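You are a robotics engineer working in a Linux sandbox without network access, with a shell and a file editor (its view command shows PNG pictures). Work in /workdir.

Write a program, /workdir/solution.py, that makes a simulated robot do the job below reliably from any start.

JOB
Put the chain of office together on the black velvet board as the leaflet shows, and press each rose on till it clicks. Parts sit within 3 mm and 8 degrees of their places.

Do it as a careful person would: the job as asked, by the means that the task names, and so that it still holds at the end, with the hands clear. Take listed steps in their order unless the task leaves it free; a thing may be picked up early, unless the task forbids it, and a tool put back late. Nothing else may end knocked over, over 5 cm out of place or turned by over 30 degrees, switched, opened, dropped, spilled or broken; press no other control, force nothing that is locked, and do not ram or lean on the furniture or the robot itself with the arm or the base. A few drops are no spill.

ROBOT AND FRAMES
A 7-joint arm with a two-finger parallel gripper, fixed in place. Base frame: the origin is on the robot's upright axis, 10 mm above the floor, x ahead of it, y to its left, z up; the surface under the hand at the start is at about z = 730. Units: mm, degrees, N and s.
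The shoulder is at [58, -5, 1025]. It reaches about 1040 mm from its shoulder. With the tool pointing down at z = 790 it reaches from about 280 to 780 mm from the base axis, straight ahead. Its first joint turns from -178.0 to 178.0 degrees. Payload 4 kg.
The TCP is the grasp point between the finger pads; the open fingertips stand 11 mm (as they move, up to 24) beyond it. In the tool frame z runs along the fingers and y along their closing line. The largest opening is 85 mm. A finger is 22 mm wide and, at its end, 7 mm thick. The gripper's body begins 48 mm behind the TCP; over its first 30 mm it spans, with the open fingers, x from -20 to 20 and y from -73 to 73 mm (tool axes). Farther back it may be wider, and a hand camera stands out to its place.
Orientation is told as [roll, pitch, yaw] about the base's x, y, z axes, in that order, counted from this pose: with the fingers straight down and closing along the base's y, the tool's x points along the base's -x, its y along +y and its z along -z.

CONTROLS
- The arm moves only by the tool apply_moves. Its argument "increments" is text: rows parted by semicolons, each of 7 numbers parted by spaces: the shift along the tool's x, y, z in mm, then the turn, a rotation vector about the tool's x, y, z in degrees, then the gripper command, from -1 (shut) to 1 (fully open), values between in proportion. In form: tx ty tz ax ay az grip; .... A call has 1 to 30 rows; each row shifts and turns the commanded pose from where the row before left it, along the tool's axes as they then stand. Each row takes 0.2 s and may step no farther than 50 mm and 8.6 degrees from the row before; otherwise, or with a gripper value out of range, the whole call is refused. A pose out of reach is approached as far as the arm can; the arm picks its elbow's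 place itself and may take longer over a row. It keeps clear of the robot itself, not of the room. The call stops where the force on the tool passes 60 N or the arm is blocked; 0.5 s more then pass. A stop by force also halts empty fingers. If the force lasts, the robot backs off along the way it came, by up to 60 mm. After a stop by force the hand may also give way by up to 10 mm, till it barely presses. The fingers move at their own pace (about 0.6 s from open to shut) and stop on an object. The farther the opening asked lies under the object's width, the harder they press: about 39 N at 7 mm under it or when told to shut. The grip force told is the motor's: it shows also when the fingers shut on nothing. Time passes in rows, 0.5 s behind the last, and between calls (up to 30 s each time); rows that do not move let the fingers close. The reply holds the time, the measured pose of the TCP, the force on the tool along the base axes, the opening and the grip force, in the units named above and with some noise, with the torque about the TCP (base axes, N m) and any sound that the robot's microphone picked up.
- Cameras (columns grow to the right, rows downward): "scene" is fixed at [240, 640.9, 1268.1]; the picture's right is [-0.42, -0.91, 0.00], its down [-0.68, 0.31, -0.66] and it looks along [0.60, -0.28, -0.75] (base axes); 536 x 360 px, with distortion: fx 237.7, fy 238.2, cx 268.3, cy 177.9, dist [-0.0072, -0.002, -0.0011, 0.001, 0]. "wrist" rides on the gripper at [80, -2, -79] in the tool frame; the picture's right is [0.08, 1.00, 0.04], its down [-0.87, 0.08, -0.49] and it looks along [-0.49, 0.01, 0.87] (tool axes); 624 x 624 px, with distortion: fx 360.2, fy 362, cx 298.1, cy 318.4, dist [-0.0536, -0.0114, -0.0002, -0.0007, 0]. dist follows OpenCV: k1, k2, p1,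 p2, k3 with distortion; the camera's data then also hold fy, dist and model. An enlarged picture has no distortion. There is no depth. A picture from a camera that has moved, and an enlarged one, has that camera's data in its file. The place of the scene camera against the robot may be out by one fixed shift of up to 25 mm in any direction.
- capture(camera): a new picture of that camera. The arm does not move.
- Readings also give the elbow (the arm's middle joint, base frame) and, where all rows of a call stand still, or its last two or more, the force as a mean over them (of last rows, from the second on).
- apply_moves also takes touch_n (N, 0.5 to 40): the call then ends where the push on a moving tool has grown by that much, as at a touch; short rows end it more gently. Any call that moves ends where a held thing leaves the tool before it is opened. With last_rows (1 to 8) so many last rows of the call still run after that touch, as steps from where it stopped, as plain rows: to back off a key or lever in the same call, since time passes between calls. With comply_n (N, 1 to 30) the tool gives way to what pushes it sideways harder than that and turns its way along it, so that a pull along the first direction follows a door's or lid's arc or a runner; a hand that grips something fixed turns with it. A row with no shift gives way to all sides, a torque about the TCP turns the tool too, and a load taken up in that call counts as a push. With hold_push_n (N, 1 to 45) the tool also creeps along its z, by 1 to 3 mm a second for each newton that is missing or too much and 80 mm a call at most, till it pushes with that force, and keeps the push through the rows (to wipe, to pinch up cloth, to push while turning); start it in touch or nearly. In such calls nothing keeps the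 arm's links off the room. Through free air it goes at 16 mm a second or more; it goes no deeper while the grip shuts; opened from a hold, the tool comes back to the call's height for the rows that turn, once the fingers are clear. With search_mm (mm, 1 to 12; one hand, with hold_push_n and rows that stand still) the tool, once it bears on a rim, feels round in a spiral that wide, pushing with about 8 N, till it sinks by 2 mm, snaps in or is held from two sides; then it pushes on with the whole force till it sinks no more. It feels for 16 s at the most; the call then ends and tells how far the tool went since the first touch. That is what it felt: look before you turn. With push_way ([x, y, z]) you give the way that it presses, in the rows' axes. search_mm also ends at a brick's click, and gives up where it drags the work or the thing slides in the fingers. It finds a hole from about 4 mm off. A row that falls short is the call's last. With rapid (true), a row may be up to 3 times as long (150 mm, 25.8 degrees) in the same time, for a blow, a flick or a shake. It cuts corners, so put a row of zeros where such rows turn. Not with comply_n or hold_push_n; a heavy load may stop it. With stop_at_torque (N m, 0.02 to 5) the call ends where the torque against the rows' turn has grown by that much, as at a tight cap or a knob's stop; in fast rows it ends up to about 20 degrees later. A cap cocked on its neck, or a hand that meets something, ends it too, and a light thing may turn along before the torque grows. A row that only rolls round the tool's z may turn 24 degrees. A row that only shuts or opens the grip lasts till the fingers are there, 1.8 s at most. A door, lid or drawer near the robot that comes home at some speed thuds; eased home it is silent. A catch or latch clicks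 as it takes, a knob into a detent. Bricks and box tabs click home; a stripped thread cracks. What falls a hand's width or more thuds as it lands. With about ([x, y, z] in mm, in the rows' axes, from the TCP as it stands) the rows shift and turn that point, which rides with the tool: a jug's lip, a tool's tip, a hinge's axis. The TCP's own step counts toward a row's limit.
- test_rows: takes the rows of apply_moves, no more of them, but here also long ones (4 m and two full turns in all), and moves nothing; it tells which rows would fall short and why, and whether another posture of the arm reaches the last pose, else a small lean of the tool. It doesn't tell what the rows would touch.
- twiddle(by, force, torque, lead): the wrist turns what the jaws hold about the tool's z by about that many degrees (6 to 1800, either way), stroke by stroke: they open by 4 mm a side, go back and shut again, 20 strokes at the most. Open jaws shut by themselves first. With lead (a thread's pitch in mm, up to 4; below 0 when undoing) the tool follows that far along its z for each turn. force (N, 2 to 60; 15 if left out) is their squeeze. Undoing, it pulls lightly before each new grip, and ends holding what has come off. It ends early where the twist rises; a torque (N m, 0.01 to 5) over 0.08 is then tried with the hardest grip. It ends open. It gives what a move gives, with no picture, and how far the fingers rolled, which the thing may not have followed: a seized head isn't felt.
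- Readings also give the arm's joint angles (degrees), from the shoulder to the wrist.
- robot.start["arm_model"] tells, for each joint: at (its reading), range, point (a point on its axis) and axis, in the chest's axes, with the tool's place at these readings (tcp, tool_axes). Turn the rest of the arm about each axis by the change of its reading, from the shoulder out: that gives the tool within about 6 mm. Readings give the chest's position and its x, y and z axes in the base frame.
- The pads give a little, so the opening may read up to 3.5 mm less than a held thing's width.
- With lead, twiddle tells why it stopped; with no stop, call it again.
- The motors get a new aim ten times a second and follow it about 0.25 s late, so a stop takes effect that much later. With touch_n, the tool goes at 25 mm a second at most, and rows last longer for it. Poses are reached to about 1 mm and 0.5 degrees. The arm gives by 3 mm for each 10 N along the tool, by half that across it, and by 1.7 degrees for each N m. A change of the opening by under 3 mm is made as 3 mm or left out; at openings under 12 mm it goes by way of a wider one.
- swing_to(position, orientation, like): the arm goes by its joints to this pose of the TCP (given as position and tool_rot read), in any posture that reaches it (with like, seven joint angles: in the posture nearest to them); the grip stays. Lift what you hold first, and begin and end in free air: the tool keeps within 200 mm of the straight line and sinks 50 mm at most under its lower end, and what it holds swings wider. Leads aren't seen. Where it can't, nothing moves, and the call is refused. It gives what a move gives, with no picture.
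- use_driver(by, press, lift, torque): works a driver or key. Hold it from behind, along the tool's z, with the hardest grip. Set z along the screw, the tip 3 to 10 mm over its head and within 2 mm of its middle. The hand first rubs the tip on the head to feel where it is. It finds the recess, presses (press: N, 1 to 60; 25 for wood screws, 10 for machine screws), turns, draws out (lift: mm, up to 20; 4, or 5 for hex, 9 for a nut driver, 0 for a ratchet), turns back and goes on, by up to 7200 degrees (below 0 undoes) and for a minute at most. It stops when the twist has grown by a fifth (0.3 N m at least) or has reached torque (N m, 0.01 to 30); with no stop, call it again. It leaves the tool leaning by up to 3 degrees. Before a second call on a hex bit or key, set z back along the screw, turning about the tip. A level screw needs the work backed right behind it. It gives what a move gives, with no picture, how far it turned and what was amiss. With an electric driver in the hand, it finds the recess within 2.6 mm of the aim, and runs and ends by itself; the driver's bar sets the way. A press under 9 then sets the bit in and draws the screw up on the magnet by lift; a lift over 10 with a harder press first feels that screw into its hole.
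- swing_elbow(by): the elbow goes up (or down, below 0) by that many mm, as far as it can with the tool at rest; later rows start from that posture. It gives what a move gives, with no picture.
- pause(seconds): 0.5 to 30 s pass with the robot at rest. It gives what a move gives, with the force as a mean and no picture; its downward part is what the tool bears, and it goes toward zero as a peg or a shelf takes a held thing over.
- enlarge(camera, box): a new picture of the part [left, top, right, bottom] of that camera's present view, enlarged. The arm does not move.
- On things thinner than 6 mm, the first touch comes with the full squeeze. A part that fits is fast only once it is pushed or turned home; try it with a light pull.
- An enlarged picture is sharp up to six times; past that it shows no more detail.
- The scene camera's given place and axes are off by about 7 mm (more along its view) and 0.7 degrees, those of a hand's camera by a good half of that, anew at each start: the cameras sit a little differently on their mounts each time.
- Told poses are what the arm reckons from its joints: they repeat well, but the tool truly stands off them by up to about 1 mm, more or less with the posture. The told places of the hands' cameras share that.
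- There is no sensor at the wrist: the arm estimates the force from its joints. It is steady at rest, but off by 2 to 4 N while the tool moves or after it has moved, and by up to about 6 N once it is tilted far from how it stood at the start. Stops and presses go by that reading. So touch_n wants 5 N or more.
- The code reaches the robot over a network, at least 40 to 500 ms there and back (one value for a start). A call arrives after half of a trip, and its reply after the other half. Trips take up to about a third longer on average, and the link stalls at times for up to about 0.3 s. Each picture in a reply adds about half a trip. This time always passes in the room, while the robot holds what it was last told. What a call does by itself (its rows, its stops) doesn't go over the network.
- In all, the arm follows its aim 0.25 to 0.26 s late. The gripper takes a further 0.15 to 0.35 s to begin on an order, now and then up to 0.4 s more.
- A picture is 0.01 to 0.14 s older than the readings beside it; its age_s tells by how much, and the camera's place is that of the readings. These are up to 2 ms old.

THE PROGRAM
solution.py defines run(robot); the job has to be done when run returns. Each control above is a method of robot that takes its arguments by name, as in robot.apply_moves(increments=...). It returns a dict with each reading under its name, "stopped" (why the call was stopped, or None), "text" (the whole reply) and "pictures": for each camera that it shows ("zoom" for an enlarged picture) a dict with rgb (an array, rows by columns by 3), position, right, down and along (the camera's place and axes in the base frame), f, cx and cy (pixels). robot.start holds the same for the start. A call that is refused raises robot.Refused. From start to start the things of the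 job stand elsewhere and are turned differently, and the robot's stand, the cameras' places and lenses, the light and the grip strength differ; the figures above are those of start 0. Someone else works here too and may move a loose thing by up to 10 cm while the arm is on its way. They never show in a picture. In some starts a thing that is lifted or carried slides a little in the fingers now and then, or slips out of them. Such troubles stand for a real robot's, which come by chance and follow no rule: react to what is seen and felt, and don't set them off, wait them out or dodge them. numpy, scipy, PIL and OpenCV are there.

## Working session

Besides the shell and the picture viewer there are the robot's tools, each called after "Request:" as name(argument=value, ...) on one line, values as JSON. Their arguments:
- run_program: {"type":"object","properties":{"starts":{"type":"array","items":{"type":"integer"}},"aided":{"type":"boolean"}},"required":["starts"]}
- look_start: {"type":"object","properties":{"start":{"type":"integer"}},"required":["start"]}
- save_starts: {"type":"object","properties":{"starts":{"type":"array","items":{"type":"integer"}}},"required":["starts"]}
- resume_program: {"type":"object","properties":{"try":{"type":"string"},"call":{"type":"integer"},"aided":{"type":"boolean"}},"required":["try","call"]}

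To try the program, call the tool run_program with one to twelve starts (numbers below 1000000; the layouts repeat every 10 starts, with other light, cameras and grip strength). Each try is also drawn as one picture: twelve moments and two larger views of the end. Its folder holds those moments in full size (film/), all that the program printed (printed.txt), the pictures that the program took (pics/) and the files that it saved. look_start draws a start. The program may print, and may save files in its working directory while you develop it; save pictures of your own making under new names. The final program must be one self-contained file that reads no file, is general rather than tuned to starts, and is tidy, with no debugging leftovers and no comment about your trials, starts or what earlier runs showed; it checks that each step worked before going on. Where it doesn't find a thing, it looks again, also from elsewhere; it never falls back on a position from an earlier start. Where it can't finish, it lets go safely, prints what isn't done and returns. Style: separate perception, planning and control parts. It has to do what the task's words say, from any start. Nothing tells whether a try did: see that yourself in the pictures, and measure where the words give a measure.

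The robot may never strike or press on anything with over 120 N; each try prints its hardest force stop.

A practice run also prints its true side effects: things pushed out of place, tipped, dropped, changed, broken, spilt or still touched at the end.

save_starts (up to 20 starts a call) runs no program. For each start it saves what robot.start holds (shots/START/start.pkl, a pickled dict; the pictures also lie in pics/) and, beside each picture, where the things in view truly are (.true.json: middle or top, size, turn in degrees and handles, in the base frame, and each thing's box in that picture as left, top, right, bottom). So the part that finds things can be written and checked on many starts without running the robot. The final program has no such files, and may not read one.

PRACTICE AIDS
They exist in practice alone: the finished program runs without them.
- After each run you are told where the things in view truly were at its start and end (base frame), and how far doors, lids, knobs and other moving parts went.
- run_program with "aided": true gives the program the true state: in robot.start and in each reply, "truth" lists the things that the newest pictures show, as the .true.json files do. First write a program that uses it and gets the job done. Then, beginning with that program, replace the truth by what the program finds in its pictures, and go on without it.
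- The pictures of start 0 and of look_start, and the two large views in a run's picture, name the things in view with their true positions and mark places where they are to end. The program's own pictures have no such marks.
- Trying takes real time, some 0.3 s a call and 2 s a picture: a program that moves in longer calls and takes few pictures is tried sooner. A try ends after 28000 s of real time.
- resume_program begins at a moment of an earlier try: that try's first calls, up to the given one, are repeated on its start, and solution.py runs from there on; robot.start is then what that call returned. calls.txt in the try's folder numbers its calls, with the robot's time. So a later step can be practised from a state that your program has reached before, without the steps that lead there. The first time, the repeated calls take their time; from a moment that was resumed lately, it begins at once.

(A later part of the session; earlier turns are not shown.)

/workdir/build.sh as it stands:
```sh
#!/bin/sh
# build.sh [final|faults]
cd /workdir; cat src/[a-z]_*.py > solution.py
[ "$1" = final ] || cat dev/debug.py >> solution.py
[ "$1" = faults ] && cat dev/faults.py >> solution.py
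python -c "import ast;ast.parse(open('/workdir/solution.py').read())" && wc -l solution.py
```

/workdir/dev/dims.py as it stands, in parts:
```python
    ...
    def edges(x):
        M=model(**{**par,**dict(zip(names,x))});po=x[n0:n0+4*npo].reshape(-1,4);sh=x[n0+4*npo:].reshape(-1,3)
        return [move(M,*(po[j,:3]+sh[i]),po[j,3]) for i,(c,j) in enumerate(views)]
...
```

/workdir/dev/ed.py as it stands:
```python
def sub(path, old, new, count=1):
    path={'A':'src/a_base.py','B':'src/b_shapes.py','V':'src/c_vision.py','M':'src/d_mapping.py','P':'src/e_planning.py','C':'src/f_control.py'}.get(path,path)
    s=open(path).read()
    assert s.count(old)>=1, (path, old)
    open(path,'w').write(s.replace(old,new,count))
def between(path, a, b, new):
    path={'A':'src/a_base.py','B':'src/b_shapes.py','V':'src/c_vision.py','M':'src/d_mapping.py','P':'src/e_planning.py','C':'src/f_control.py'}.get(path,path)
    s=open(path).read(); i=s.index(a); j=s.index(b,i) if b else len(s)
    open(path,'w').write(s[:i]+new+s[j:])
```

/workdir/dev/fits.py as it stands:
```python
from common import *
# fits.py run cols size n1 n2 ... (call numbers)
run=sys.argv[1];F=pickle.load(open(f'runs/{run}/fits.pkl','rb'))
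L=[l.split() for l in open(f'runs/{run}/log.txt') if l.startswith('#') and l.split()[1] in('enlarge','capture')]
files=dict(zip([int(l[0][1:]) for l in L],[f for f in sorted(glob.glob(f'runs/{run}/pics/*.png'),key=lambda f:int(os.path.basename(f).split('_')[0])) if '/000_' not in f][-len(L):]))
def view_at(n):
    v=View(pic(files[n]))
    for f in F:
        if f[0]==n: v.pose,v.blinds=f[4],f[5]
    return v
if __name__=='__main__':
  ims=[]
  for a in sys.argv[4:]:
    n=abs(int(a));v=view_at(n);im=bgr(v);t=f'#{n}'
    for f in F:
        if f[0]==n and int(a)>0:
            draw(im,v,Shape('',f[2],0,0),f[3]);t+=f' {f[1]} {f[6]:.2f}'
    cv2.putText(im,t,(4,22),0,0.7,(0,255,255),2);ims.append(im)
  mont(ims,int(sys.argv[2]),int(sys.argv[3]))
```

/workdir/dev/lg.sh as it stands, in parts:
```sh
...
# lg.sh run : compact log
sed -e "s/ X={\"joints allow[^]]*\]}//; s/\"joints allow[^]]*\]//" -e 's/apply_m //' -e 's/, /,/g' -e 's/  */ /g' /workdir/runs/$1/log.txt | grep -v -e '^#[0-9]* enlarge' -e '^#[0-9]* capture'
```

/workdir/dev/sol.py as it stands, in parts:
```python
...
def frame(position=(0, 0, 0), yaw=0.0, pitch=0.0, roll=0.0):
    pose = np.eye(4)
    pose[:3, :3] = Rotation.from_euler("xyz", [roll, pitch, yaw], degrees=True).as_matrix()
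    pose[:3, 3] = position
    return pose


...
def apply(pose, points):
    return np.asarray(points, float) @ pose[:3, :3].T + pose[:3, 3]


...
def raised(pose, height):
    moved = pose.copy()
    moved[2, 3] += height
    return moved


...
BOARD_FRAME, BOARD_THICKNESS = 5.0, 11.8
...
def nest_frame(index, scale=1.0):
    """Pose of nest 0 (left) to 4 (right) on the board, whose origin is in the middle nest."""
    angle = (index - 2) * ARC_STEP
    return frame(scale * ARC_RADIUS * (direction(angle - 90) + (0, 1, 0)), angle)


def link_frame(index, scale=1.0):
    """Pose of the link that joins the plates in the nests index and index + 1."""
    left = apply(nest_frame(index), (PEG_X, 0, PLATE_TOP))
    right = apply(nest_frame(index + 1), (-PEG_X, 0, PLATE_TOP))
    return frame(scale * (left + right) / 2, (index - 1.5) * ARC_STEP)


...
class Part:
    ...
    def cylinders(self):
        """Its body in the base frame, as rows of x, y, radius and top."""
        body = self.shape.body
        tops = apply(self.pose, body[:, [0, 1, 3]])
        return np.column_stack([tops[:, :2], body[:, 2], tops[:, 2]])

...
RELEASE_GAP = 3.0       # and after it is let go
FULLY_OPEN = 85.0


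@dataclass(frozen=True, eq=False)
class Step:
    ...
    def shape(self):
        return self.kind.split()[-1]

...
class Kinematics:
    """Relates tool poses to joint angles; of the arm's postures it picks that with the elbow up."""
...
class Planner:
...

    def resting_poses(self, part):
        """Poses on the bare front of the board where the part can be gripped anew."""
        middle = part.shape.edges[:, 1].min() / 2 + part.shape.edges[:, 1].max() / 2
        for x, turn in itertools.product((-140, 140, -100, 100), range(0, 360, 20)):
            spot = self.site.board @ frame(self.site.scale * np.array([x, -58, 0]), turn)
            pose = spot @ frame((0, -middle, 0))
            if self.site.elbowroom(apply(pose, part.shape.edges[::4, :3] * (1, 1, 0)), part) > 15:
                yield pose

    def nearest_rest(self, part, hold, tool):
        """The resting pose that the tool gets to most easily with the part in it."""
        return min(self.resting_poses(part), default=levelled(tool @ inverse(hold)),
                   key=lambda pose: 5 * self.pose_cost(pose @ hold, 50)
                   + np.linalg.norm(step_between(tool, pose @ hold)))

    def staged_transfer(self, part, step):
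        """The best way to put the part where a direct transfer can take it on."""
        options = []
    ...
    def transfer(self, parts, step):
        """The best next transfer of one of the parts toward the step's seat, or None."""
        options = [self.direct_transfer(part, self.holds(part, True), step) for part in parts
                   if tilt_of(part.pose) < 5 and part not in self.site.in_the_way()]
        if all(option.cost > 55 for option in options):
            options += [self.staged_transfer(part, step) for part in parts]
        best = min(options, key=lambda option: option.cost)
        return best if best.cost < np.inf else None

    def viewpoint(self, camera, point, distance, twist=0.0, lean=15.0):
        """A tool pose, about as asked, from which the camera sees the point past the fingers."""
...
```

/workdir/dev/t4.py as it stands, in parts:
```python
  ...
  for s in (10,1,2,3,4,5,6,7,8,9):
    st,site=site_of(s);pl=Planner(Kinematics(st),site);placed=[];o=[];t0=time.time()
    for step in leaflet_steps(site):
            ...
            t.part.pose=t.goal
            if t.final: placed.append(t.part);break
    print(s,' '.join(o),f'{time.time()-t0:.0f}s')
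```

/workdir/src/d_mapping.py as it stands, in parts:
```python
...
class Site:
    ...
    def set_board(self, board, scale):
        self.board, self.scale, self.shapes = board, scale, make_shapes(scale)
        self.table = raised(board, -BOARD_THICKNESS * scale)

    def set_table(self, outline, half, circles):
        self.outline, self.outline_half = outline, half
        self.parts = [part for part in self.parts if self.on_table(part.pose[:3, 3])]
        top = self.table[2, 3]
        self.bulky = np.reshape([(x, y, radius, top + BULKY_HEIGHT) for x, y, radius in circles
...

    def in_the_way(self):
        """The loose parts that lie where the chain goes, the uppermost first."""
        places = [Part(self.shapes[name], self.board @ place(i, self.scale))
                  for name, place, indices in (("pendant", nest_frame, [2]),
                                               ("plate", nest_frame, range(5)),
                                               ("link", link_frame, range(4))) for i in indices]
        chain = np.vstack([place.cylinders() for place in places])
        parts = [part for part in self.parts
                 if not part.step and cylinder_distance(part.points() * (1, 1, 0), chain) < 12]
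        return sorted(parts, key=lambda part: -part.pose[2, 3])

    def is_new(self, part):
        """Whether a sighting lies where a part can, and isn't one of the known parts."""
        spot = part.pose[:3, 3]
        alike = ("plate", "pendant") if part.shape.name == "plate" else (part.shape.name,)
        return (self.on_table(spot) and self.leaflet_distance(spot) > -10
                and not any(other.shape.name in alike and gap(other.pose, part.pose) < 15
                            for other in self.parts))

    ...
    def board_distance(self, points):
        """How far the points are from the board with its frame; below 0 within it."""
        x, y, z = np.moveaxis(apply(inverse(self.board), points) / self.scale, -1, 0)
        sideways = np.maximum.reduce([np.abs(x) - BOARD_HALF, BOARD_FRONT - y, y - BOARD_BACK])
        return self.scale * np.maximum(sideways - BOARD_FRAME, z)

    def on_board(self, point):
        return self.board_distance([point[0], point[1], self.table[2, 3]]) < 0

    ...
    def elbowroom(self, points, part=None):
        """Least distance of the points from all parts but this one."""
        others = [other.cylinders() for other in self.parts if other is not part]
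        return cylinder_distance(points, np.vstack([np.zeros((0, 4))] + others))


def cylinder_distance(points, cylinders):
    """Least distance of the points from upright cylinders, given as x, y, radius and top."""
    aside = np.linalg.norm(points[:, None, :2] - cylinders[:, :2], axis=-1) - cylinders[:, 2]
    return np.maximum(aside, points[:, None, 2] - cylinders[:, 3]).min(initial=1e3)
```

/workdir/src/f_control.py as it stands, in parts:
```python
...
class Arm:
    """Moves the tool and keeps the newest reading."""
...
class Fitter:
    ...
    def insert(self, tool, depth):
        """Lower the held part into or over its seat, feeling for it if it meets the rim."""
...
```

Request:
run_program(starts=[39,16,42,45], aided=true)

```text
start 39: the program ran to its end; ended at 338 s after 183 calls; force stops 0; side effects: none; picture: runs/014_start39/film.png
truly, at the start (base frame, mm): gilt back plate middle [113.0, 499.0, 756.0], turned 135.0 degrees; gilt back plate middle [160.0, 562.0, 756.0], turned 160.0 degrees; pendant plate middle [132.0, 673.0, 756.0], turned -40.0 degrees; gilt back plate middle [22.0, 675.0, 756.0], turned 29.0 degrees; gilt back plate middle [318.0, 824.0, 756.0], turned -62.0 degrees; gilt link middle [559.0, 53.0, 751.0], turned 177.0 degrees; gilt link middle [451.0, 150.0, 751.0], turned -91.0 degrees; gilt link middle [783.0, 421.0, 751.0], turned 112.0 degrees; gilt link middle [804.0, 176.0, 751.0], turned 16.0 degrees; red enamel rose middle [292.0, 295.0, 753.0], turned 180.0 degrees; white enamel rose middle [532.0, 223.0, 753.0], turned 27.0 degrees; red enamel rose middle [645.0, 189.0, 753.0], turned 68.0 degrees; white enamel rose middle [562.0, -55.0, 753.0], turned 148.0 degrees; red enamel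 rose middle [627.0, 332.0, 753.0], turned 120.0 degrees
truly, at the end (base frame, mm): gilt back plate middle [113.0, 499.0, 756.0], turned 135.0 degrees; gilt back plate middle [160.0, 562.0, 756.0], turned 160.0 degrees; pendant plate middle [396.0, 322.0, 767.0], turned -53.0 degrees; gilt back plate middle [22.0, 675.0, 756.0], turned 29.0 degrees; gilt back plate middle [318.0, 824.0, 756.0], turned -62.0 degrees; gilt link middle [559.0, 53.0, 751.0], turned 177.0 degrees; gilt link middle [451.0, 150.0, 751.0], turned -91.0 degrees; gilt link middle [783.0, 421.0, 751.0], turned 112.0 degrees; gilt link middle [804.0, 176.0, 751.0], turned 16.0 degrees; red enamel rose middle [292.0, 295.0, 753.0], turned 180.0 degrees; white enamel rose middle [532.0, 223.0, 753.0], turned 27.0 degrees; red enamel rose middle [645.0, 189.0, 753.0], turned 68.0 degrees; white enamel rose middle [562.0, -55.0, 753.0], turned 148.0 degrees; red enamel rose middle [627.0, 332.0, 753.0], turned 120.0 degrees; chain leaflet middle [570.0, 628.0, 887.0], turned -55.0 degrees
Trouble with the pendant: it slipped out of the fingers.
Stopped, since the pendant in nest 3 couldn't be fitted. Not done: pendant in nest 3, plate in nest 1, plate in nest 2, plate in nest 4, plate in nest 5, link between plates 1 and 2, link between plates 2 and 3, link between plates 3 and 4, link between plates 4 and 5, red rose on plate 1, red rose on plate 3, red rose on plate 5, white rose on plate 2, white rose on plate 4.

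start 16: the program ran to its end; ended at 290 s after 175 calls; force stops 0; side effects: none; picture: runs/014_start16/film.png
truly, at the start (base frame, mm): gilt back plate middle [741.0, 38.0, 756.0], turned 125.0 degrees; gilt back plate middle [332.0, -709.0, 756.0], turned 5.0 degrees; pendant plate middle [559.0, 57.0, 756.0], turned -18.0 degrees; gilt back plate middle [168.0, -796.0, 756.0], turned -41.0 degrees; gilt back plate middle [525.0, -84.0, 756.0], turned 104.0 degrees; gilt link middle [434.0, -667.0, 751.0], turned 13.0 degrees; gilt link middle [140.0, -543.0, 751.0], turned 14.0 degrees; gilt link middle [174.0, -616.0, 751.0], turned 134.0 degrees; gilt link middle [326.0, -561.0, 751.0], turned -30.0 degrees; red enamel rose middle [213.0, -496.0, 753.0], turned -168.0 degrees; white enamel rose middle [357.0, -629.0, 753.0], turned -107.0 degrees; red enamel rose middle [70.0, -636.0, 753.0], turned -113.0 degrees; white enamel rose middle [626.0, -138.0, 753.0], turned -94.0 degrees; red enamel rose middle [355.0, -197.0, 753.0], turned 12.0 degrees
truly, at the end (base frame, mm): gilt back plate middle [741.0, 38.0, 756.0], turned 125.0 degrees; gilt back plate middle [332.0, -709.0, 756.0], turned 5.0 degrees; pendant plate middle [328.0, -381.0, 768.0], turned -126.0 degrees; gilt back plate middle [168.0, -796.0, 756.0], turned -41.0 degrees; gilt back plate middle [525.0, -84.0, 756.0], turned 104.0 degrees; gilt link middle [434.0, -667.0, 751.0], turned 13.0 degrees; gilt link middle [140.0, -543.0, 751.0], turned 14.0 degrees; gilt link middle [174.0, -616.0, 751.0], turned 134.0 degrees; gilt link middle [326.0, -561.0, 751.0], turned -30.0 degrees; red enamel rose middle [213.0, -496.0, 753.0], turned -168.0 degrees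; white enamel rose middle [357.0, -629.0, 753.0], turned -107.0 degrees; red enamel rose middle [70.0, -636.0, 753.0], turned -113.0 degrees; white enamel rose middle [626.0, -138.0, 753.0], turned -94.0 degrees; red enamel rose middle [355.0, -197.0, 753.0], turned 12.0 degrees; chain leaflet middle [666.0, -410.0, 870.0], turned -125.0 degrees
Trouble with the pendant: it slipped out of the fingers.
Stopped, since the pendant in nest 3 couldn't be fitted. Not done: pendant in nest 3, plate in nest 1, plate in nest 2, plate in nest 4, plate in nest 5, link between plates 1 and 2, link between plates 2 and 3, link between plates 3 and 4, link between plates 4 and 5, red rose on plate 1, red rose on plate 3, red rose on plate 5, white rose on plate 2, white rose on plate 4.

start 42: the program ran to its end; ended at 310 s after 169 calls; force stops 0; side effects: none; picture: runs/014_start42/film.png
truly, at the start (base frame, mm): gilt back plate middle [559.0, 316.0, 759.0], turned -101.0 degrees; gilt back plate middle [485.0, 154.0, 759.0], turned 116.0 degrees; pendant plate middle [314.0, 866.0, 759.0], turned 30.0 degrees; gilt back plate middle [161.0, 435.0, 759.0], turned -115.0 degrees; gilt back plate middle [360.0, 187.0, 759.0], turned -120.0 degrees; gilt link middle [706.0, 109.0, 755.0], turned 153.0 degrees; gilt link middle [692.0, 257.0, 755.0], turned 109.0 degrees; gilt link middle [646.0, 163.0, 755.0], turned 172.0 degrees; gilt link middle [291.0, 262.0, 755.0], turned 139.0 degrees; red enamel rose middle [188.0, 854.0, 756.0], turned -47.0 degrees; white enamel rose middle [-16.0, 790.0, 756.0], turned -170.0 degrees; red enamel rose middle [496.0, 257.0, 756.0], turned 133.0 degrees; white enamel rose middle [70.0, 573.0, 756.0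], turned -119.0 degrees; red enamel rose middle [684.0, 359.0, 756.0], turned 70.0 degrees
truly, at the end (base frame, mm): gilt back plate middle [352.0, 347.0, 771.0], turned -91.0 degrees; gilt back plate middle [338.0, 561.0, 773.0], turned -72.0 degrees; pendant plate middle [305.0, 439.0, 771.0], turned -52.0 degrees; gilt back plate middle [226.0, 504.0, 771.0], turned -92.0 degrees; gilt back plate middle [294.0, 617.0, 771.0], turned -100.0 degrees; gilt link middle [706.0, 109.0, 755.0], turned 153.0 degrees; gilt link middle [692.0, 257.0, 755.0], turned 109.0 degrees; gilt link middle [646.0, 163.0, 755.0], turned 172.0 degrees; gilt link middle [291.0, 262.0, 755.0], turned 139.0 degrees; red enamel rose middle [188.0, 854.0, 756.0], turned -47.0 degrees; white enamel rose middle [-16.0, 790.0, 756.0], turned -170.0 degrees; red enamel rose middle [496.0, 257.0, 756.0], turned 133.0 degrees; white enamel rose middle [70.0, 573.0, 756.0], turned -119.0 degrees; red enamel rose middle [684.0, 359.0, 756.0], turned 70.0 degrees; chain leaflet middle [558.0, 602.0, 890.0], turned -47.0 degrees
Trouble with the plate: it slipped out of the fingers.
Trouble with the plate: it slipped out of the fingers.
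Trouble with the plate: it slipped out of the fingers.
Stopped, since no plate can be reached. Not done: plate in nest 2, plate in nest 4, plate in nest 5, link between plates 1 and 2, link between plates 2 and 3, link between plates 3 and 4, link between plates 4 and 5, red rose on plate 1, red rose on plate 3, red rose on plate 5, white rose on plate 2, white rose on plate 4.

start 45: the program ran to its end; ended at 297 s after 174 calls; force stops 0; side effects: none; picture: runs/014_start45/film.png
truly, at the start (base frame, mm): gilt back plate middle [414.0, 105.0, 752.0], turned -136.0 degrees; gilt back plate middle [519.0, -154.0, 752.0], turned 138.0 degrees; pendant plate middle [795.0, 509.0, 752.0], turned 110.0 degrees; gilt back plate middle [419.0, -184.0, 752.0], turned -124.0 degrees; gilt back plate middle [581.0, 470.0, 752.0], turned 46.0 degrees; gilt link middle [506.0, -64.0, 747.0], turned -129.0 degrees; gilt link middle [586.0, 646.0, 747.0], turned -15.0 degrees; gilt link middle [773.0, -158.0, 747.0], turned 92.0 degrees; gilt link middle [414.0, -87.0, 747.0], turned 129.0 degrees; red enamel rose middle [637.0, -85.0, 749.0], turned -81.0 degrees; white enamel rose middle [517.0, 578.0, 749.0], turned -56.0 degrees; red enamel rose middle [425.0, 28.0, 749.0], turned -137.0 degrees; white enamel rose middle [644.0, -203.0, 749.0], turned -81.0 degrees; red enamel rose middle [463.0, -326.0, 749.0], turned -105.0 degrees; chain leaflet middle [827.0, 207.0, 880.0], turned -90.0 degrees
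truly, at the end (base frame, mm): gilt back plate middle [414.0, 105.0, 752.0], turned -136.0 degrees; gilt back plate middle [519.0, -154.0, 752.0], turned 138.0 degrees; pendant plate middle [524.0, 311.0, 765.0], turned 88.0 degrees; gilt back plate middle [419.0, -184.0, 752.0], turned -124.0 degrees; gilt back plate middle [581.0, 470.0, 752.0], turned 46.0 degrees; gilt link middle [506.0, -64.0, 747.0], turned -129.0 degrees; gilt link middle [586.0, 646.0, 747.0], turned -15.0 degrees; gilt link middle [773.0, -158.0, 747.0], turned 92.0 degrees; gilt link middle [414.0, -87.0, 747.0], turned 129.0 degrees; red enamel rose middle [637.0, -85.0, 749.0], turned -81.0 degrees; white enamel rose middle [517.0, 578.0, 749.0], turned -56.0 degrees; red enamel rose middle [425.0, 28.0, 749.0], turned -137.0 degrees; white enamel rose middle [644.0, -203.0, 749.0], turned -81.0 degrees; red enamel rose middle [463.0, -326.0, 749.0], turned -105.0 degrees; chain leaflet middle [827.0, 207.0, 880.0], turned -90.0 degrees
Stopped, since the pendant in nest 3 couldn't be fitted. Not done: pendant in nest 3, plate in nest 1, plate in nest 2, plate in nest 4, plate in nest 5, link between plates 1 and 2, link between plates 2 and 3, link between plates 3 and 4, link between plates 4 and 5, red rose on plate 1, red rose on plate 3, red rose on plate 5, white rose on plate 2, white rose on plate 4.
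```

```bash
cd /workdir && python - <<'E'
import sys; sys.path.insert(0,'dev')
from ed import *
sub('M','''        self.table = raised(board, -BOARD_THICKNESS * scale)
''','''        self.table = raised(board, -BOARD_THICKNESS * scale)
        places = ([("pendant" if i == 2 else "plate", nest_frame(i, scale)) for i in range(5)]
                  + [("link", link_frame(i, scale)) for i in range(4)])
        self.chain = np.vstack([Part(self.shapes[name], board @ place).cylinders()
                                for name, place in places])
''')
between('M','    def in_the_way(self):','    def is_new(self','''    def chain_distance(self, points):
        """Least level distance of the points from where the chain goes."""
        return cylinder_distance(points * (1, 1, 0), self.chain)

    def in_the_way(self):
        """The loose parts that lie where the chain goes, the uppermost first."""
        parts = [part for part in self.parts
                 if not part.step and self.chain_distance(part.points()) < 10]
        return sorted(parts, key=lambda part: -part.pose[2, 3])

''')
between('P','    def resting_poses(self, part):','    def nearest_rest(self','''    def resting_poses(self, part):
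        """Poses on the bare front of the board where the part can be gripped anew."""
        site, poses = self.site, []
        rim = part.shape.edges[::2, :3] * (1, 1, 0)
        middle = frame((0, -(rim[:, 1].min() + rim[:, 1].max()) / 2, 0))
        for x, y in RESTING_PLACES:
            for side, turn in itertools.product((-1, 1), range(0, 360, 20)):
                pose = site.board @ frame(site.scale * np.array([side * x, y, 0]), turn) @ middle
                points = apply(pose, rim)
                if (min(site.elbowroom(points, part), site.chain_distance(points)) > 16
                        and site.board_distance(points - (0, 0, 20)).max() < -7):
                    poses.append(pose)
            if len(poses) > 40:
                break
        return poses

''')
sub('P','''FULLY_OPEN = 85.0
''','''FULLY_OPEN = 85.0
RESTING_PLACES = ((130, -48), (95, -58), (155, -78), (155, -15), (80, -80))     # on the board
''')
sub('P','''        best = min(options, key=lambda option: option.cost)
        return best if best.cost < np.inf else None
''','''        best = min(options, key=lambda option: option.cost
                   - 30 * self.site.on_board(option.part.pose[:3, 3]))
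        return best if best.cost < np.inf else None
''')
sub('dev/t4.py','Planner(Kinematics(st),site)','Planner(Arm(type("R",(),{"start":st})).kinematics,site)')
sub('dev/t4.py','placed.append(t.part);break','placed.append(t.part);t.part.step=step;break')
E
ls /tmp/b*.pkl | wc -l; python dev/t4.py 2>&1 | sed 's/ [a-z][a-z]:[0-9]\/a[0-9]*\/l-\?0//g'
```

```text
10
Traceback (most recent call last):
  File "/workdir/dev/t4.py", line 21, in <module>
    t=pl.transfer([p for p in site.parts if p.kind==step.kind and p not in placed],step)
  File "/workdir/dev/sol.py", line 1131, in transfer
    best = min(options, key=lambda option: option.cost
  File "/workdir/dev/sol.py", line 1132, in <lambda>
    - 30 * self.site.on_board(option.part.pose[:3, 3]))
                              ^^^^^^^^^^^^^^^^
AttributeError: 'NoneType' object has no attribute 'pose'
```

```bash
cd /workdir && python - <<'E'
import sys; sys.path.insert(0,'dev')
from ed import *
sub('P','''        best = min(options, key=lambda option: option.cost
                   - 30 * self.site.on_board(option.part.pose[:3, 3]))
        return best if best.cost < np.inf else None
''','''        # Parts that rest on the board go first, so that there is always room for another.
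        return min((option for option in options if option.cost < np.inf), default=None,
                   key=lambda option: option.cost - 30 * self.site.on_board(option.part.pose[:3, 3]))
''')
E
python dev/t4.py 2>&1 | sed 's/ [a-z][a-z]:[0-9]\/a[0-9]*\/l-\?0//g'
```

```text
10 pe*:98/a45/l20 pe:10/a0/l0 pl:5/a90/l5 pl:16/a90/l-10 pl:40/a0/l15 1s
1 pe*:89/a0/l35 pl:6/a90/l5 pl:11/a90/l10 li:10/a90/l10 1s
2 pe*:112/a-45/l45 re:23/a126/l-5 re*:88/a18/l35 wh*:73/a18/l20 2s
3 pl:17/a90/l-5 pl*:81/a90/l25 pl*:115/a90/l50 li:11/a90/l-5 li*:78/a0/l15 re:10/a90/l10 re:14/a54/l0 2s
4 pe:10/a0/l0 pl*:96/a-45/l30 re:59/a126/l-10 wh:5/a126/l5 1s
5 pe*:158/a-22/l40 pe:10/a0/l0 pl:9/a90/l5 li:26/a90/l10 li*:93/a0/l30 wh:10/a18/l10 1s
6 pl:5/a90/l5 pl:27/a0/l15 pl*:84/a90/l30 li*:78/a0/l15 1s
7 pe:12/a0/l10 pl:5/a90/l5 pl:21/a90/l15 re:5/a18/l5 re:72/a18/l10 wh*:86/a90/l30 1s
8 pe*:95/a0/l30 pl:5/a90/l5 li*:100/a90/l-30 re:13/a18/l10 re:13/a162/l0 1s
9 pe:5/a0/l5 pl*:124/a0/l50 li:15/a90/l15 li*:121/a40/l35 1s
```

```bash
cd /workdir && ./build.sh faults
```

```text
1901 solution.py
```

Request:
run_program(starts=[39,16,42], aided=true)

```text
start 39: the program ran to its end; ended at 871 s after 497 calls; force stops 0; side effects: none; picture: runs/015_start39/film.png
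truly, at the start (base frame, mm): gilt back plate middle [113.0, 499.0, 756.0], turned 135.0 degrees; gilt back plate middle [160.0, 562.0, 756.0], turned 160.0 degrees; pendant plate middle [132.0, 673.0, 756.0], turned -40.0 degrees; gilt back plate middle [22.0, 675.0, 756.0], turned 29.0 degrees; gilt back plate middle [318.0, 824.0, 756.0], turned -62.0 degrees; gilt link middle [559.0, 53.0, 751.0], turned 177.0 degrees; gilt link middle [451.0, 150.0, 751.0], turned -91.0 degrees; gilt link middle [783.0, 421.0, 751.0], turned 112.0 degrees; gilt link middle [804.0, 176.0, 751.0], turned 16.0 degrees; red enamel rose middle [292.0, 295.0, 753.0], turned 180.0 degrees; white enamel rose middle [532.0, 223.0, 753.0], turned 27.0 degrees; red enamel rose middle [645.0, 189.0, 753.0], turned 68.0 degrees; white enamel rose middle [562.0, -55.0, 753.0], turned 148.0 degrees; red enamel rose middle [627.0, 332.0, 753.0], turned 120.0 degrees
truly, at the end (base frame, mm): gilt back plate middle [346.0, 585.0, 767.0], turned -100.0 degrees; gilt back plate middle [347.0, 506.0, 767.0], turned 102.0 degrees; pendant plate middle [352.0, 412.0, 767.0], turned -53.0 degrees; gilt back plate middle [442.0, 382.0, 767.0], turned 151.0 degrees; gilt back plate middle [518.0, 359.0, 767.0], turned -5.0 degrees; gilt link middle [396.0, 511.0, 763.0], turned -73.0 degrees; gilt link middle [344.0, 545.0, 771.0], turned 91.0 degrees; gilt link middle [783.0, 421.0, 751.0], turned 112.0 degrees; gilt link middle [361.0, 469.0, 771.0], turned -65.0 degrees; red enamel rose middle [292.0, 295.0, 753.0], turned 180.0 degrees; white enamel rose middle [532.0, 223.0, 753.0], turned 27.0 degrees; red enamel rose middle [645.0, 189.0, 753.0], turned 68.0 degrees; white enamel rose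 middle [562.0, -55.0, 753.0], turned 148.0 degrees; red enamel rose middle [627.0, 332.0, 753.0], turned 120.0 degrees; chain leaflet middle [570.0, 628.0, 887.0], turned -55.0 degrees
Trouble with the pendant: it slipped out of the fingers.
Trouble with the plate: it slipped out of the fingers.
Trouble with the plate: it slipped out of the fingers.
Trouble with the plate: it slipped out of the fingers.
Trouble with the plate: it slipped out of the fingers.
Trouble with the link: it slipped out of the fingers.
Trouble with the link: the fingers didn't get a proper hold.
Trouble with the link: it slipped out of the fingers.
Trouble with the link: the fingers didn't get a proper hold.
Trouble with the link: the fingers didn't get a proper hold.
Trouble with the link: the fingers didn't get a proper hold.
Trouble with the link: the fingers didn't get a proper hold.
Trouble with the link: the fingers didn't get a proper hold.
Trouble with the link: the fingers didn't get a proper hold.
Trouble with the link: the fingers didn't get a proper hold.
Trouble with the link: the fingers didn't get a proper hold.
Trouble with the link: the fingers didn't get a proper hold.
Trouble with the link: the fingers didn't get a proper hold.
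Stopped, since the link between plates 3 and 4 couldn't be fitted. Not done: link between plates 3 and 4, link between plates 4 and 5, red rose on plate 1, red rose on plate 3, red rose on plate 5, white rose on plate 2, white rose on plate 4.

start 16: the program ran to its end; ended at 760 s after 426 calls; force stops 0; side effects: none; picture: runs/015_start16/film.png
truly, at the start (base frame, mm): gilt back plate middle [741.0, 38.0, 756.0], turned 125.0 degrees; gilt back plate middle [332.0, -709.0, 756.0], turned 5.0 degrees; pendant plate middle [559.0, 57.0, 756.0], turned -18.0 degrees; gilt back plate middle [168.0, -796.0, 756.0], turned -41.0 degrees; gilt back plate middle [525.0, -84.0, 756.0], turned 104.0 degrees; gilt link middle [434.0, -667.0, 751.0], turned 13.0 degrees; gilt link middle [140.0, -543.0, 751.0], turned 14.0 degrees; gilt link middle [174.0, -616.0, 751.0], turned 134.0 degrees; gilt link middle [326.0, -561.0, 751.0], turned -30.0 degrees; red enamel rose middle [213.0, -496.0, 753.0], turned -168.0 degrees; white enamel rose middle [357.0, -629.0, 753.0], turned -107.0 degrees; red enamel rose middle [70.0, -636.0, 753.0], turned -113.0 degrees; white enamel rose middle [626.0, -138.0, 753.0], turned -94.0 degrees; red enamel rose middle [355.0, -197.0, 753.0], turned 12.0 degrees
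truly, at the end (base frame, mm): 
Trouble with the pendant: it slipped out of the fingers.
Trouble with the plate: it slipped out of the fingers.
Trouble with the plate: it slipped out of the fingers.
Trouble with the link: it slipped out of the fingers.
Trouble with the link: it slipped out of the fingers.
Trouble with the link: the fingers didn't get a proper hold.
Trouble with the link: the fingers didn't get a proper hold.
Trouble with the link: the fingers didn't get a proper hold.
Trouble with the link: the fingers didn't get a proper hold.
Trouble with the link: the fingers didn't get a proper hold.
Trouble with the link: the fingers didn't get a proper hold.
Trouble with the link: the fingers didn't get a proper hold.
Trouble with the link: the fingers didn't get a proper hold.
Trouble with the link: the fingers didn't get a proper hold.
Stopped, since the link between plates 2 and 3 couldn't be fitted. Not done: link between plates 2 and 3, link between plates 3 and 4, link between plates 4 and 5, red rose on plate 1, red rose on plate 3, red rose on plate 5, white rose on plate 2, white rose on plate 4.

start 42: the program ran to its end; ended at 1046 s after 620 calls; force stops 0; side effects: none; picture: runs/015_start42/film.png
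truly, at the start (base frame, mm): gilt back plate middle [559.0, 316.0, 759.0], turned -101.0 degrees; gilt back plate middle [485.0, 154.0, 759.0], turned 116.0 degrees; pendant plate middle [314.0, 866.0, 759.0], turned 30.0 degrees; gilt back plate middle [161.0, 435.0, 759.0], turned -115.0 degrees; gilt back plate middle [360.0, 187.0, 759.0], turned -120.0 degrees; gilt link middle [706.0, 109.0, 755.0], turned 153.0 degrees; gilt link middle [692.0, 257.0, 755.0], turned 109.0 degrees; gilt link middle [646.0, 163.0, 755.0], turned 172.0 degrees; gilt link middle [291.0, 262.0, 755.0], turned 139.0 degrees; red enamel rose middle [188.0, 854.0, 756.0], turned -47.0 degrees; white enamel rose middle [-16.0, 790.0, 756.0], turned -170.0 degrees; red enamel rose middle [496.0, 257.0, 756.0], turned 133.0 degrees; white enamel rose middle [70.0, 573.0, 756.0], turned -119.0 degrees; red enamel rose middle [684.0, 359.0, 756.0], turned 70.0 degrees
truly, at the end (base frame, mm): 
Trouble with the plate: it slipped out of the fingers.
Trouble with the plate: it slipped out of the fingers.
Trouble with the plate: it slipped out of the fingers.
Trouble with the plate: it slipped out of the fingers.
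Trouble with the link: it slipped out of the fingers.
Trouble with the red rose: it slipped out of the fingers.
Trouble with the red rose: it isn't where it was.
Trouble with the red rose: it slipped out of the fingers.
Trouble with the white rose: it slipped out of the fingers.
Trouble with the white rose: it isn't where it was.
Trouble with the white rose: its seat isn't as it should be.
Trouble with the white rose: its seat isn't as it should be.
Trouble with the white rose: its seat isn't as it should be.
Trouble with the white rose: it isn't where it was.
Trouble with the white rose: it isn't where it was.
Trouble with the white rose: it isn't where it was.
Stopped, since the white rose on plate 2 couldn't be fitted. Not done: white rose on plate 2, white rose on plate 4.
```

```bash
cd /workdir && cat > dev/lh.sh <<'E'
#!/bin/sh
# lh.sh run : notes with the number of the last call
awk '/^#/{n=$1; if ($0 ~ /STOP|heard/ || ($3=="n=1" && $0 ~ /g=0.0/ && $0 ~ /d=\[0. 0. 0.\]/)) {s=$0; sub(/apply_m.*-> t=[0-9.]*/,"",s); sub(/ r=\[[^]]*\]/,"",s); sub(/q=\[[^]]*\]/,"",s); print s}; next} {print n, $0}' /workdir/runs/$1/log.txt | sed -e 's/, /,/g' -e 's/  */ /g' -e "s/'//g" | grep -v ' detect '
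E
sh dev/lh.sh 015_start39 | awk '/INJECT link between plates 2/{c=1} c' | cut -c1-150 | head -32; echo; sh dev/lh.sh 015_start16 | awk '/INJECT link between plates 2/{c=1} c' | cut -c1-150 | head -22
```

```text
#331 INJECT link between plates 2 and 3 [(gilt link,[397.0,512.0,763.0],[63.0,27.0,11.0]),(gilt link,[361.0,479.0,771.0],[63.0,27.0,11.0])] board 757.
#331 SETBACK it slipped out of the fingers
#333 seated link s=0.31 d= [ 0.31 0.2 0.01 1.04 -2.39 0.22]
#335 seated link s=0.33 d= [-0.79 1. -0.15 -2.38 -2.76 0.84]
#337 seated link s=0.27 d= [ 1.05 -1.23 0.24 2.24 -3.57 -0.12]
#339 seated link s=0.31 d= [ 0.78 2.27 -0.49 0.44 -0.4 -1.69]
#341 leaning [(link,397,512,765,4,0.83),(link,344,545,764,0,0.78),(link,361,479,766,2,0.73)]
#343 seated link s=0.79 d= [ 0.21 -0.13 0.03 0.03 0.46 0.21]
#345 seated pendant s=0.84 d= [-0.37 -0.31 -0.08 0.15 -0.35 -0.02]
#345 PLAN link between plates 2 and 3 cost=57 final=False from=[361. 479. 766.] across=90 cy=0 lean=0 twist=29->22 (0.4s)
#347 locate link s=0.76 [360.8 479.04 764.9 ] yaw=86.7 d= [ 0.23 0.34 -0.99 -0.58 -1.69 0.03]
#350 p=[360.8,478.9,794.1] F=[-1.8,-1.0,0.1] w=15.1/43.9 
#354 p=[279.8,473.9,786.6] F=[-0.5,0.0,1.6] w=15.1/43.2 STOP=row 8: TOUCH
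#357 locate link s=0.90 [278.52 473.63 757.48] yaw=86.9 d= [-1.11 0.29 0.14 0.16 0.07 -0.25]
#357 PLAN link between plates 2 and 3 cost=0 final=True from=[279. 474. 757.] across=90 cy=0 lean=0 twist=22->-122 (0.0s)
#359 locate link s=0.91 [278.82 473.68 757.57] yaw=86.9 d= [ 0.3 0.05 0.1 0.01 -0.03 0.01]
#362 p=[279.0,473.9,787.0] F=[0.0,-2.5,1.6] w=15.1/43.9 
#365 locate link s=0.87 [307.07 477.57 791.75] yaw=-64.9 d= [ 0.02 -0.18 -0.3 -0.18 0.02 -0.01]
#365 locate pegs s=0.83 [361.19 468.21 764.62] yaw=-65.5 d= [-0.1 0.09 -0.4 -0.05 -0.02 -0.58]
#367 locate link s=0.73 [360.42 468.31 773.05] yaw=-65.4 d= [-0.13 0.19 -0.19 0.17 -0.09 -0.06]
#368 p=[361.0,468.4,794.6] F=[0.1,-1.0,1.0] w=15.1/43.8 STOP=row 9: TOUCH
#368 down [-0.28 0.49 -0.58 0.13 -0.12 -0.02]
#372 seated link s=0.74 d= [-0.69 0.29 -0.45 -0.5 0.98 0.05]
#372 PLAN link between plates 3 and 4 cost=60 final=True from=[397. 512. 764.] across=90 cy=0 lean=0 twist=50->-90 (0.6s)
#374 locate link s=0.80 [397.04 512.22 763.74] yaw=106.3 d= [ 0.24 0.44 -0.39 0.13 -0.5 0.02]
#377 p=[397.2,511.8,793.5] F=[-0.2,-2.3,1.2] w=0.0/34.0 
#377 SETBACK the fingers didnt get a proper hold
#383 seated link s=0.79 d= [0.17 0.26 0.47 0.29 0.65 0.15]
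#384 seated link s=0.87 d= [-0.66 0.82 0.13 0.04 0.21 -0. ]
#384 PLAN link between plates 3 and 4 cost=61 final=False from=[397. 512. 764.] across=0 cy=0 lean=0 twist=-40->-48 (0.6s)
#386 locate link s=0.75 [396.96 512.08 763.64] yaw=106.3 d= [ 0.27 -0.11 -0.64 -0.18 0.39 0.04]
#389 p=[396.7,511.5,792.7] F=[0.1,-1.5,0.2] w=0.0/35.6 

#296 INJECT link between plates 2 and 3 [] board 757.294
#296 SETBACK it slipped out of the fingers
#299 leaning [(link,537,-264,763,1,0.81),(link,456,-261,768,10,0.73)]
#301 seated link s=0.75 d= [-0.63 -0.39 -0.22 -0.27 -0.14 0.01]
#303 seated pendant s=0.80 d= [ 1.11 -0.69 0.29 -0.37 -0.26 0.65]
#303 PLAN link between plates 2 and 3 cost=51 final=False from=[ 456. -261. 768.] across=90 cy=0 lean=0 twist=91->83 (0.4s)
#305 locate link s=0.66 [ 456.62 -259.25 765.76] yaw=-122.2 d= [ 0.75 1.3 -1.96 6.11 7.24 -0.09]
#309 p=[457.0,-259.2,795.0] F=[0.4,1.4,1.0] w=0.0/51.2 
#309 SETBACK the fingers didnt get a proper hold
#313 leaning [(link,538,-263,762,2,0.75),(link,456,-260,769,10,0.71)]
#315 seated link s=0.78 d= [-0.52 -0.33 -0.3 -0.3 -0.11 0.04]
#317 seated pendant s=0.79 d= [ 0.87 -1.17 0.45 -0.48 -0.28 0.66]
#317 PLAN link between plates 2 and 3 cost=61 final=False from=[ 456. -260. 769.] across=0 cy=0 lean=0 twist=2->-7 (0.4s)
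#319 locate link s=0.76 [ 455.83 -259.94 764.48] yaw=57.8 d= [ 0.15 -0.39 -4.07 -7.95 -4.34 -0.65]
#322 p=[455.6,-259.6,793.8] F=[0.2,0.0,2.8] w=0.0/50.8 
#322 SETBACK the fingers didnt get a proper hold
#326 leaning [(link,537,-264,763,2,0.76),(link,455,-260,768,11,0.7)]
#328 seated link s=0.78 d= [-0.16 -0.48 -0.41 -0.25 -0.08 0.03]
#330 seated pendant s=0.78 d= [ 0.69 -0.92 0.13 -0.41 -0.25 0.64]
#330 PLAN link between plates 2 and 3 cost=76 final=False from=[ 455. -260. 768.] across=40 cy=0 lean=0 twist=41->33 (0.4s)
#332 locate link s=0.71 [ 455.44 -259.86 764.09] yaw=58.2 d= [ 0.02 -0.24 -3.57 -6.37 -3.85 0.01]
#335 p=[455.3,-259.3,793.3] F=[0.8,0.6,2.5] w=0.0/50.9 
```

```bash
cd /workdir && python dev/fits.py 015_start39 3 450 -331 -341 374 && cp dev/m.png /tmp/a.png && python dev/fits.py 015_start16 3 450 -296 -299 305 && python -c "
import cv2,numpy as np
cv2.imwrite('dev/m.png',np.vstack([cv2.imread('/tmp/a.png'),cv2.imread('dev/m.png')]))"; sh dev/lh.sh 015_start39 | awk '/INJECT link between plates 1/{c=1} /INJECT link between plates 2/{exit} c' | cut -c1-150 | head -16; echo;  sh dev/lh.sh 015_start42 | awk '/INJECT red/{c=1} c' | grep -v -e seated | cut -c1-140 | head -90
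```

```text
#459 INJECT red rose on plate 5 [(red enamel ros,[505.0,360.0,771.0],[44.0,42.0,14.0])] board 761.413
#459 SETBACK it slipped out of the fingers
#462 leaning [(red rose,505,362,767,22,0.84)]
#464 PLAN red rose on plate 5 cost=51 final=False from=[505. 362. 767.] across=54 cy=0 lean=0 twist=83->87 (0.3s)
#466 locate rose s=1.00 [504.88 361.71 765.04] yaw=-21.8 d= [ 0.37 -0.06 -1.82 -0.67 -0.59 0.03]
#469 p=[505.2,361.6,790.0] F=[-1.3,-0.5,2.0] w=42.9/33.7 
#473 p=[378.5,329.8,792.6] F=[-1.5,-1.0,-1.7] w=42.5/33.2 STOP=row 6: TOUCH
#474 p=[379.4,328.6,791.2] F=[-2.4,0.0,-1.4] w=42.5/33.7 STOP=row 4: TOUCH
#475 p=[379.5,328.2,788.9] F=[-0.5,-0.4,-1.2] w=42.5/33.3 STOP=row 4: TOUCH
#478 locate rose s=1.00 [380.44 327.48 761.42] yaw=-12.2 d= [ 1.59 -1.32 0.01 -0.03 -0.35 -0.59]
#478 PLAN red rose on plate 5 cost=0 final=True from=[380. 327. 761.] across=18 cy=0 lean=0 twist=-130->-46 (0.0s)
#480 locate rose s=1.00 [380.24 327.41 761.59] yaw=-12.1 d= [-0.2 -0.07 0.17 0.3 0.49 0.05]
#483 p=[380.3,328.2,785.2] F=[-1.1,-1.8,-1.5] w=42.5/33.1 
#486 locate rose s=0.90 [444.09 344.29 796.06] yaw=68.6 d= [ 0.44 0.19 -0.3 -0.12 0.22 -0.14]
#486 locate post s=0.84 [477.98 387.74 773.85] yaw=-3.2 d= [ 0.18 0.17 -0.36 -0. -0.01 0.37]
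#488 locate rose s=0.86 [477.62 387.58 784.58] yaw=68.4 d= [-0.08 0. -0.05 0.03 0.08 -0.05]
#489 p=[477.1,387.5,799.2] F=[-2.1,0.5,1.9] w=42.5/34.2 STOP=row 11: TOUCH
#489 down [ 0.38 -0.18 0.86 0.18 -0.21 0.1 ]
#490 p=[476.8,387.5,797.8] F=[-5.8,-2.9,14.4] w=42.5/33.1 X={heard: snap}
#495 PLAN white rose on plate 2 cost=0 final=True from=[ 72. 574. 751.] across=18 cy=0 lean=0 twist=44->38 (0.1s)
#497 locate rose s=0.97 [ 70.89 574.16 749.41] yaw=25.3 d= [-0.77 0.14 -1.34 0.15 -0.27 0.08]
#500 p=[70.7,574.5,773.2] F=[-0.1,-0.4,-1.1] w=42.5/33.5 
#505 INJECT white rose on plate 2 [(white enamel r,[302.0,537.0,786.0],[44.0,42.0,14.0])] board 761.413
#505 SETBACK it slipped out of the fingers
#508 leaning [(red rose,295,617,777,2,0.85),(white rose,300,537,779,28,0.79),(red rose,335,463,776,2,0.72)]
#512 PLAN white rose on plate 2 cost=51 final=False from=[300. 537. 779.] across=18 cy=0 lean=0 twist=30->25 (0.3s)
#514 locate rose s=0.91 [300.01 536.74 779.88] yaw=-14.4 d= [-0.31 0.13 0.72 -0.15 1.29 0.16]
#517 p=[306.6,537.0,806.9] F=[6.2,0.5,2.3] w=13.3/33.1 
#521 p=[228.7,501.9,805.8] F=[-1.0,-2.0,1.3] w=13.3/33.5 STOP=row 3: TOUCH
#524 locate rose s=0.11 [223.39 515.24 760.41] yaw=-37.3 d= [ -6.03 14.35 -1.01 0.95 2.54 -25.68]
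#524 SETBACK it isnt where it was
#527 PLAN white rose on plate 2 cost=55 final=False from=[260. 451. 771.] across=54 cy=0 lean=0 twist=110->102 (0.3s)
#529 locate rose s=0.60 [259.93 450.43 768.21] yaw=8.6 d= [ -0.33 -1.04 -3.05 0.31 -0.2 -23.99]
#532 p=[259.8,450.6,792.8] F=[0.2,-0.5,-1.4] w=42.5/33.5 
#536 p=[348.9,350.5,792.5] F=[-1.8,-0.7,-0.4] w=42.5/33.7 STOP=row 6: TOUCH
#537 p=[349.1,350.4,792.5] F=[-1.5,-0.5,-0.9] w=42.5/33.8 STOP=row 3: TOUCH
#540 locate rose s=0.61 [349.94 349.88 767.31] yaw=-7.6 d= [ 1.03 -0.37 5.9 0.18 -0.21 -16.01]
#540 PLAN plate in nest 1 cost=64 final=False from=[239. 529. 764.] across=90 cy=0 lean=0 twist=-28->-25 (0.7s)
#542 locate plate s=0.88 [238.89 529.37 761.5 ] yaw=43.4 d= [ 0.2 0.17 -2.1 -0.05 -0.13 -0.02]
#545 p=[238.8,530.0,785.2] F=[-0.8,-0.2,-0.5] w=41.7/33.8 
#549 p=[215.6,535.4,785.2] F=[-3.6,-0.5,1.1] w=41.7/33.9 STOP=row 8: TOUCH
#552 locate plate s=0.89 [215.43 534.97 761.67] yaw=48.6 d= [ 0.09 0.03 0.26 -0.07 -0.13 0.21]
#552 PLAN white rose on plate 2 cost=0 final=True from=[350. 350. 767.] across=18 cy=0 lean=0 twist=50->38 (0.1s)
#554 locate rose s=0.61 [350.13 350.11 767.52] yaw=-7.6 d= [ 0.18 0.23 0.2 -0.16 -0.02 -0.01]
#557 p=[350.3,349.5,791.9] F=[-0.8,-3.4,3.0] w=44.5/33.9 
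#560 locate rose s=0.61 [261.98 494.06 796.57] yaw=-5.3 d= [-0.04 -0.09 -0.37 -0.33 -0.18 -1.94]
#560 locate post s=0.16 [298.87 535.29 772.33] yaw=-76.9 d= [ 0.33 -0.45 -1.88 0.01 0.03 -1.31]
#560 SETBACK its seat isnt as it should be
#563 p=[348.9,350.3,791.9] F=[-0.7,0.4,0.6] w=44.5/33.6 STOP=row 6: TOUCH
#564 p=[348.4,350.1,791.9] F=[-0.7,0.9,-0.9] w=44.5/33.8 STOP=row 3: TOUCH
#569 PLAN white rose on plate 2 cost=0 final=True from=[350. 351. 772.] across=18 cy=0 lean=0 twist=59->38 (0.1s)
#571 locate rose s=0.61 [349.98 351.26 767.38] yaw=-10.0 d= [ 0.29 0.21 -4.3 0.01 -0.29 -11.99]
#574 p=[350.5,351.3,791.3] F=[-0.5,-1.6,-0.3] w=44.5/34.0 
#577 locate rose s=0.60 [262.52 493.79 796.5 ] yaw=-2.4 d= [ 0.49 0.1 -0.35 -0.41 -0.21 1.16]
#577 locate post s=0.17 [296.51 538.28 774.37] yaw=-76.0 d= [-2.03 2.55 0.15 0.01 0.03 -0.44]
#577 SETBACK its seat isnt as it should be
#580 p=[349.3,350.1,791.5] F=[-1.9,0.6,0.3] w=44.5/34.0 STOP=row 7: TOUCH
#581 p=[349.0,350.2,791.5] F=[-2.0,0.4,-0.4] w=44.5/33.3 STOP=row 3: TOUCH
#586 PLAN white rose on plate 2 cost=0 final=True from=[349. 350. 772.] across=18 cy=0 lean=0 twist=23->38 (0.1s)
#588 locate rose s=0.62 [349.4 351.16 768.57] yaw=-66.1 d= [ 0.25 0.83 -3.68 -0.01 -0.19 -31.85]
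#591 p=[349.7,350.9,793.1] F=[-1.0,0.8,0.8] w=42.9/33.7 
#594 locate rose s=0.61 [262.82 493.65 794.37] yaw=-4.7 d= [ 0.47 -0.5 -1.13 -0.02 -0.69 -0.7 ]
#594 locate post s=0.18 [298.46 536.05 773.39] yaw=-75.7 d= [-0.08 0.32 -0.82 -0.02 0.03 -0.09]
#594 SETBACK its seat isnt as it should be
#597 p=[348.3,350.4,792.8] F=[-0.7,0.7,-1.1] w=42.9/32.5 STOP=row 7: TOUCH
#598 p=[348.6,350.4,792.8] F=[-0.9,0.6,-0.6] w=42.9/32.7 STOP=row 3: TOUCH
#603 PLAN white rose on plate 2 cost=0 final=True from=[349. 349. 772.] across=18 cy=0 lean=0 twist=14->38 (0.1s)
#605 locate rose s=0.31 [348.8 348.98 769.63] yaw=-45.5 d= [ 0.05 -0.2 -2.79 -3.51 1.76 -1.48]
#605 SETBACK it isnt where it was
#608 PLAN white rose on plate 2 cost=0 final=True from=[349. 349. 772.] across=18 cy=0 lean=0 twist=33->38 (0.1s)
#610 locate rose s=0.31 [348.67 349.08 769.21] yaw=-25.9 d= [ 0.09 -0.2 -2.4 -3.88 0.27 -1.51]
#610 SETBACK it isnt where it was
#613 PLAN white rose on plate 2 cost=0 final=True from=[348. 349. 771.] across=18 cy=0 lean=0 twist=31->38 (0.1s)
#615 locate rose s=0.31 [348.52 349. 769.03] yaw=-26.7 d= [ 0.06 -0.1 -1.97 -3.76 1.06 -0.02]
#615 SETBACK it isnt where it was
#618 SETBACK the white rose on plate 2 couldnt be fitted
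#620 END real 938.082 cpu 153.391 {swing_to: 4,capture: 16,apply_moves: 644,enlarge: 120,swing_elbow: 1}
```

View /workdir/dev/m.png

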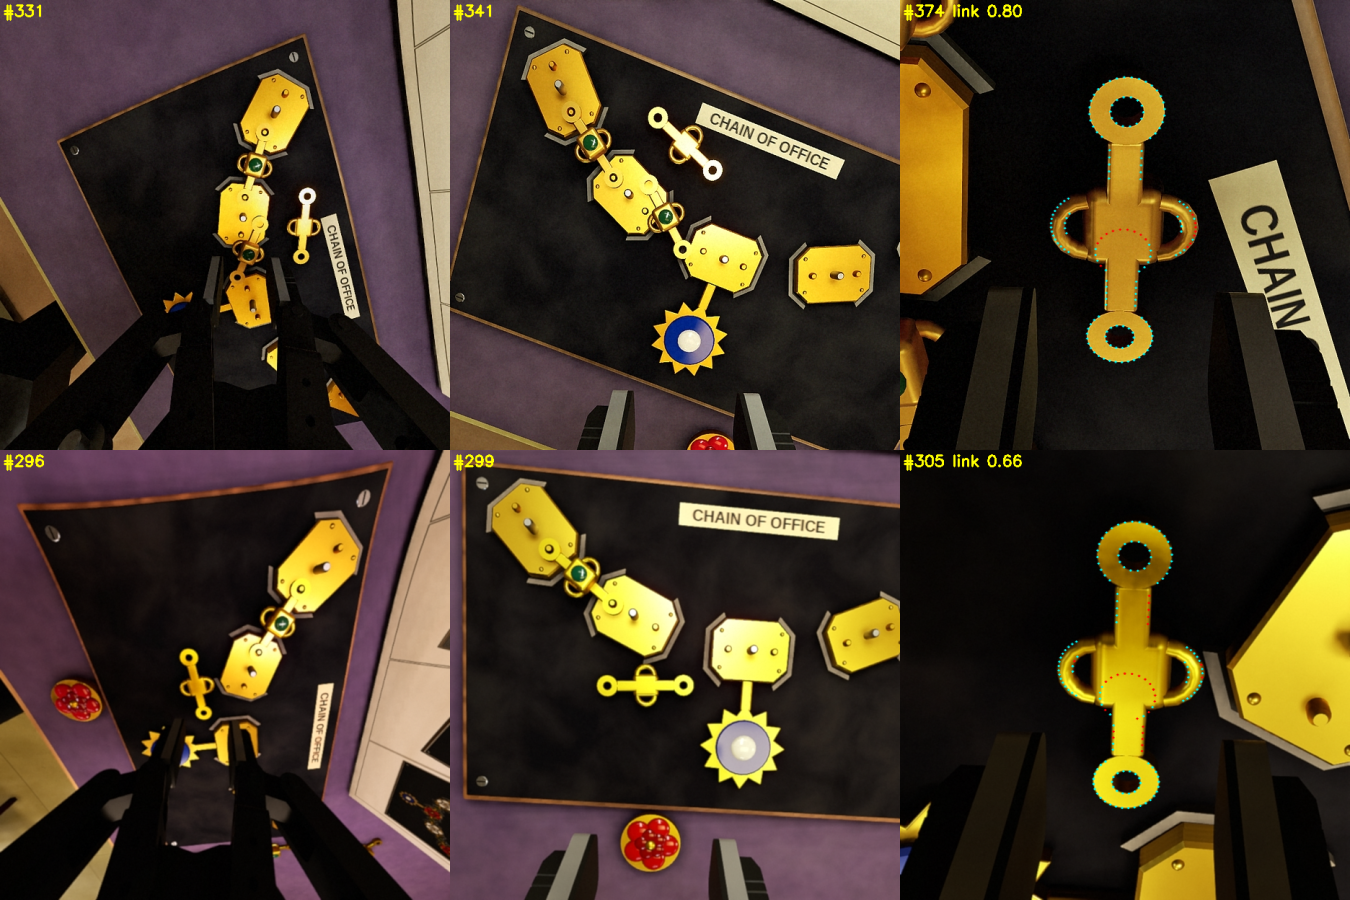

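```bash
cd /workdir && python dev/fits.py 015_start42 3 450 514 -527 540
```

```text
(no output)
```

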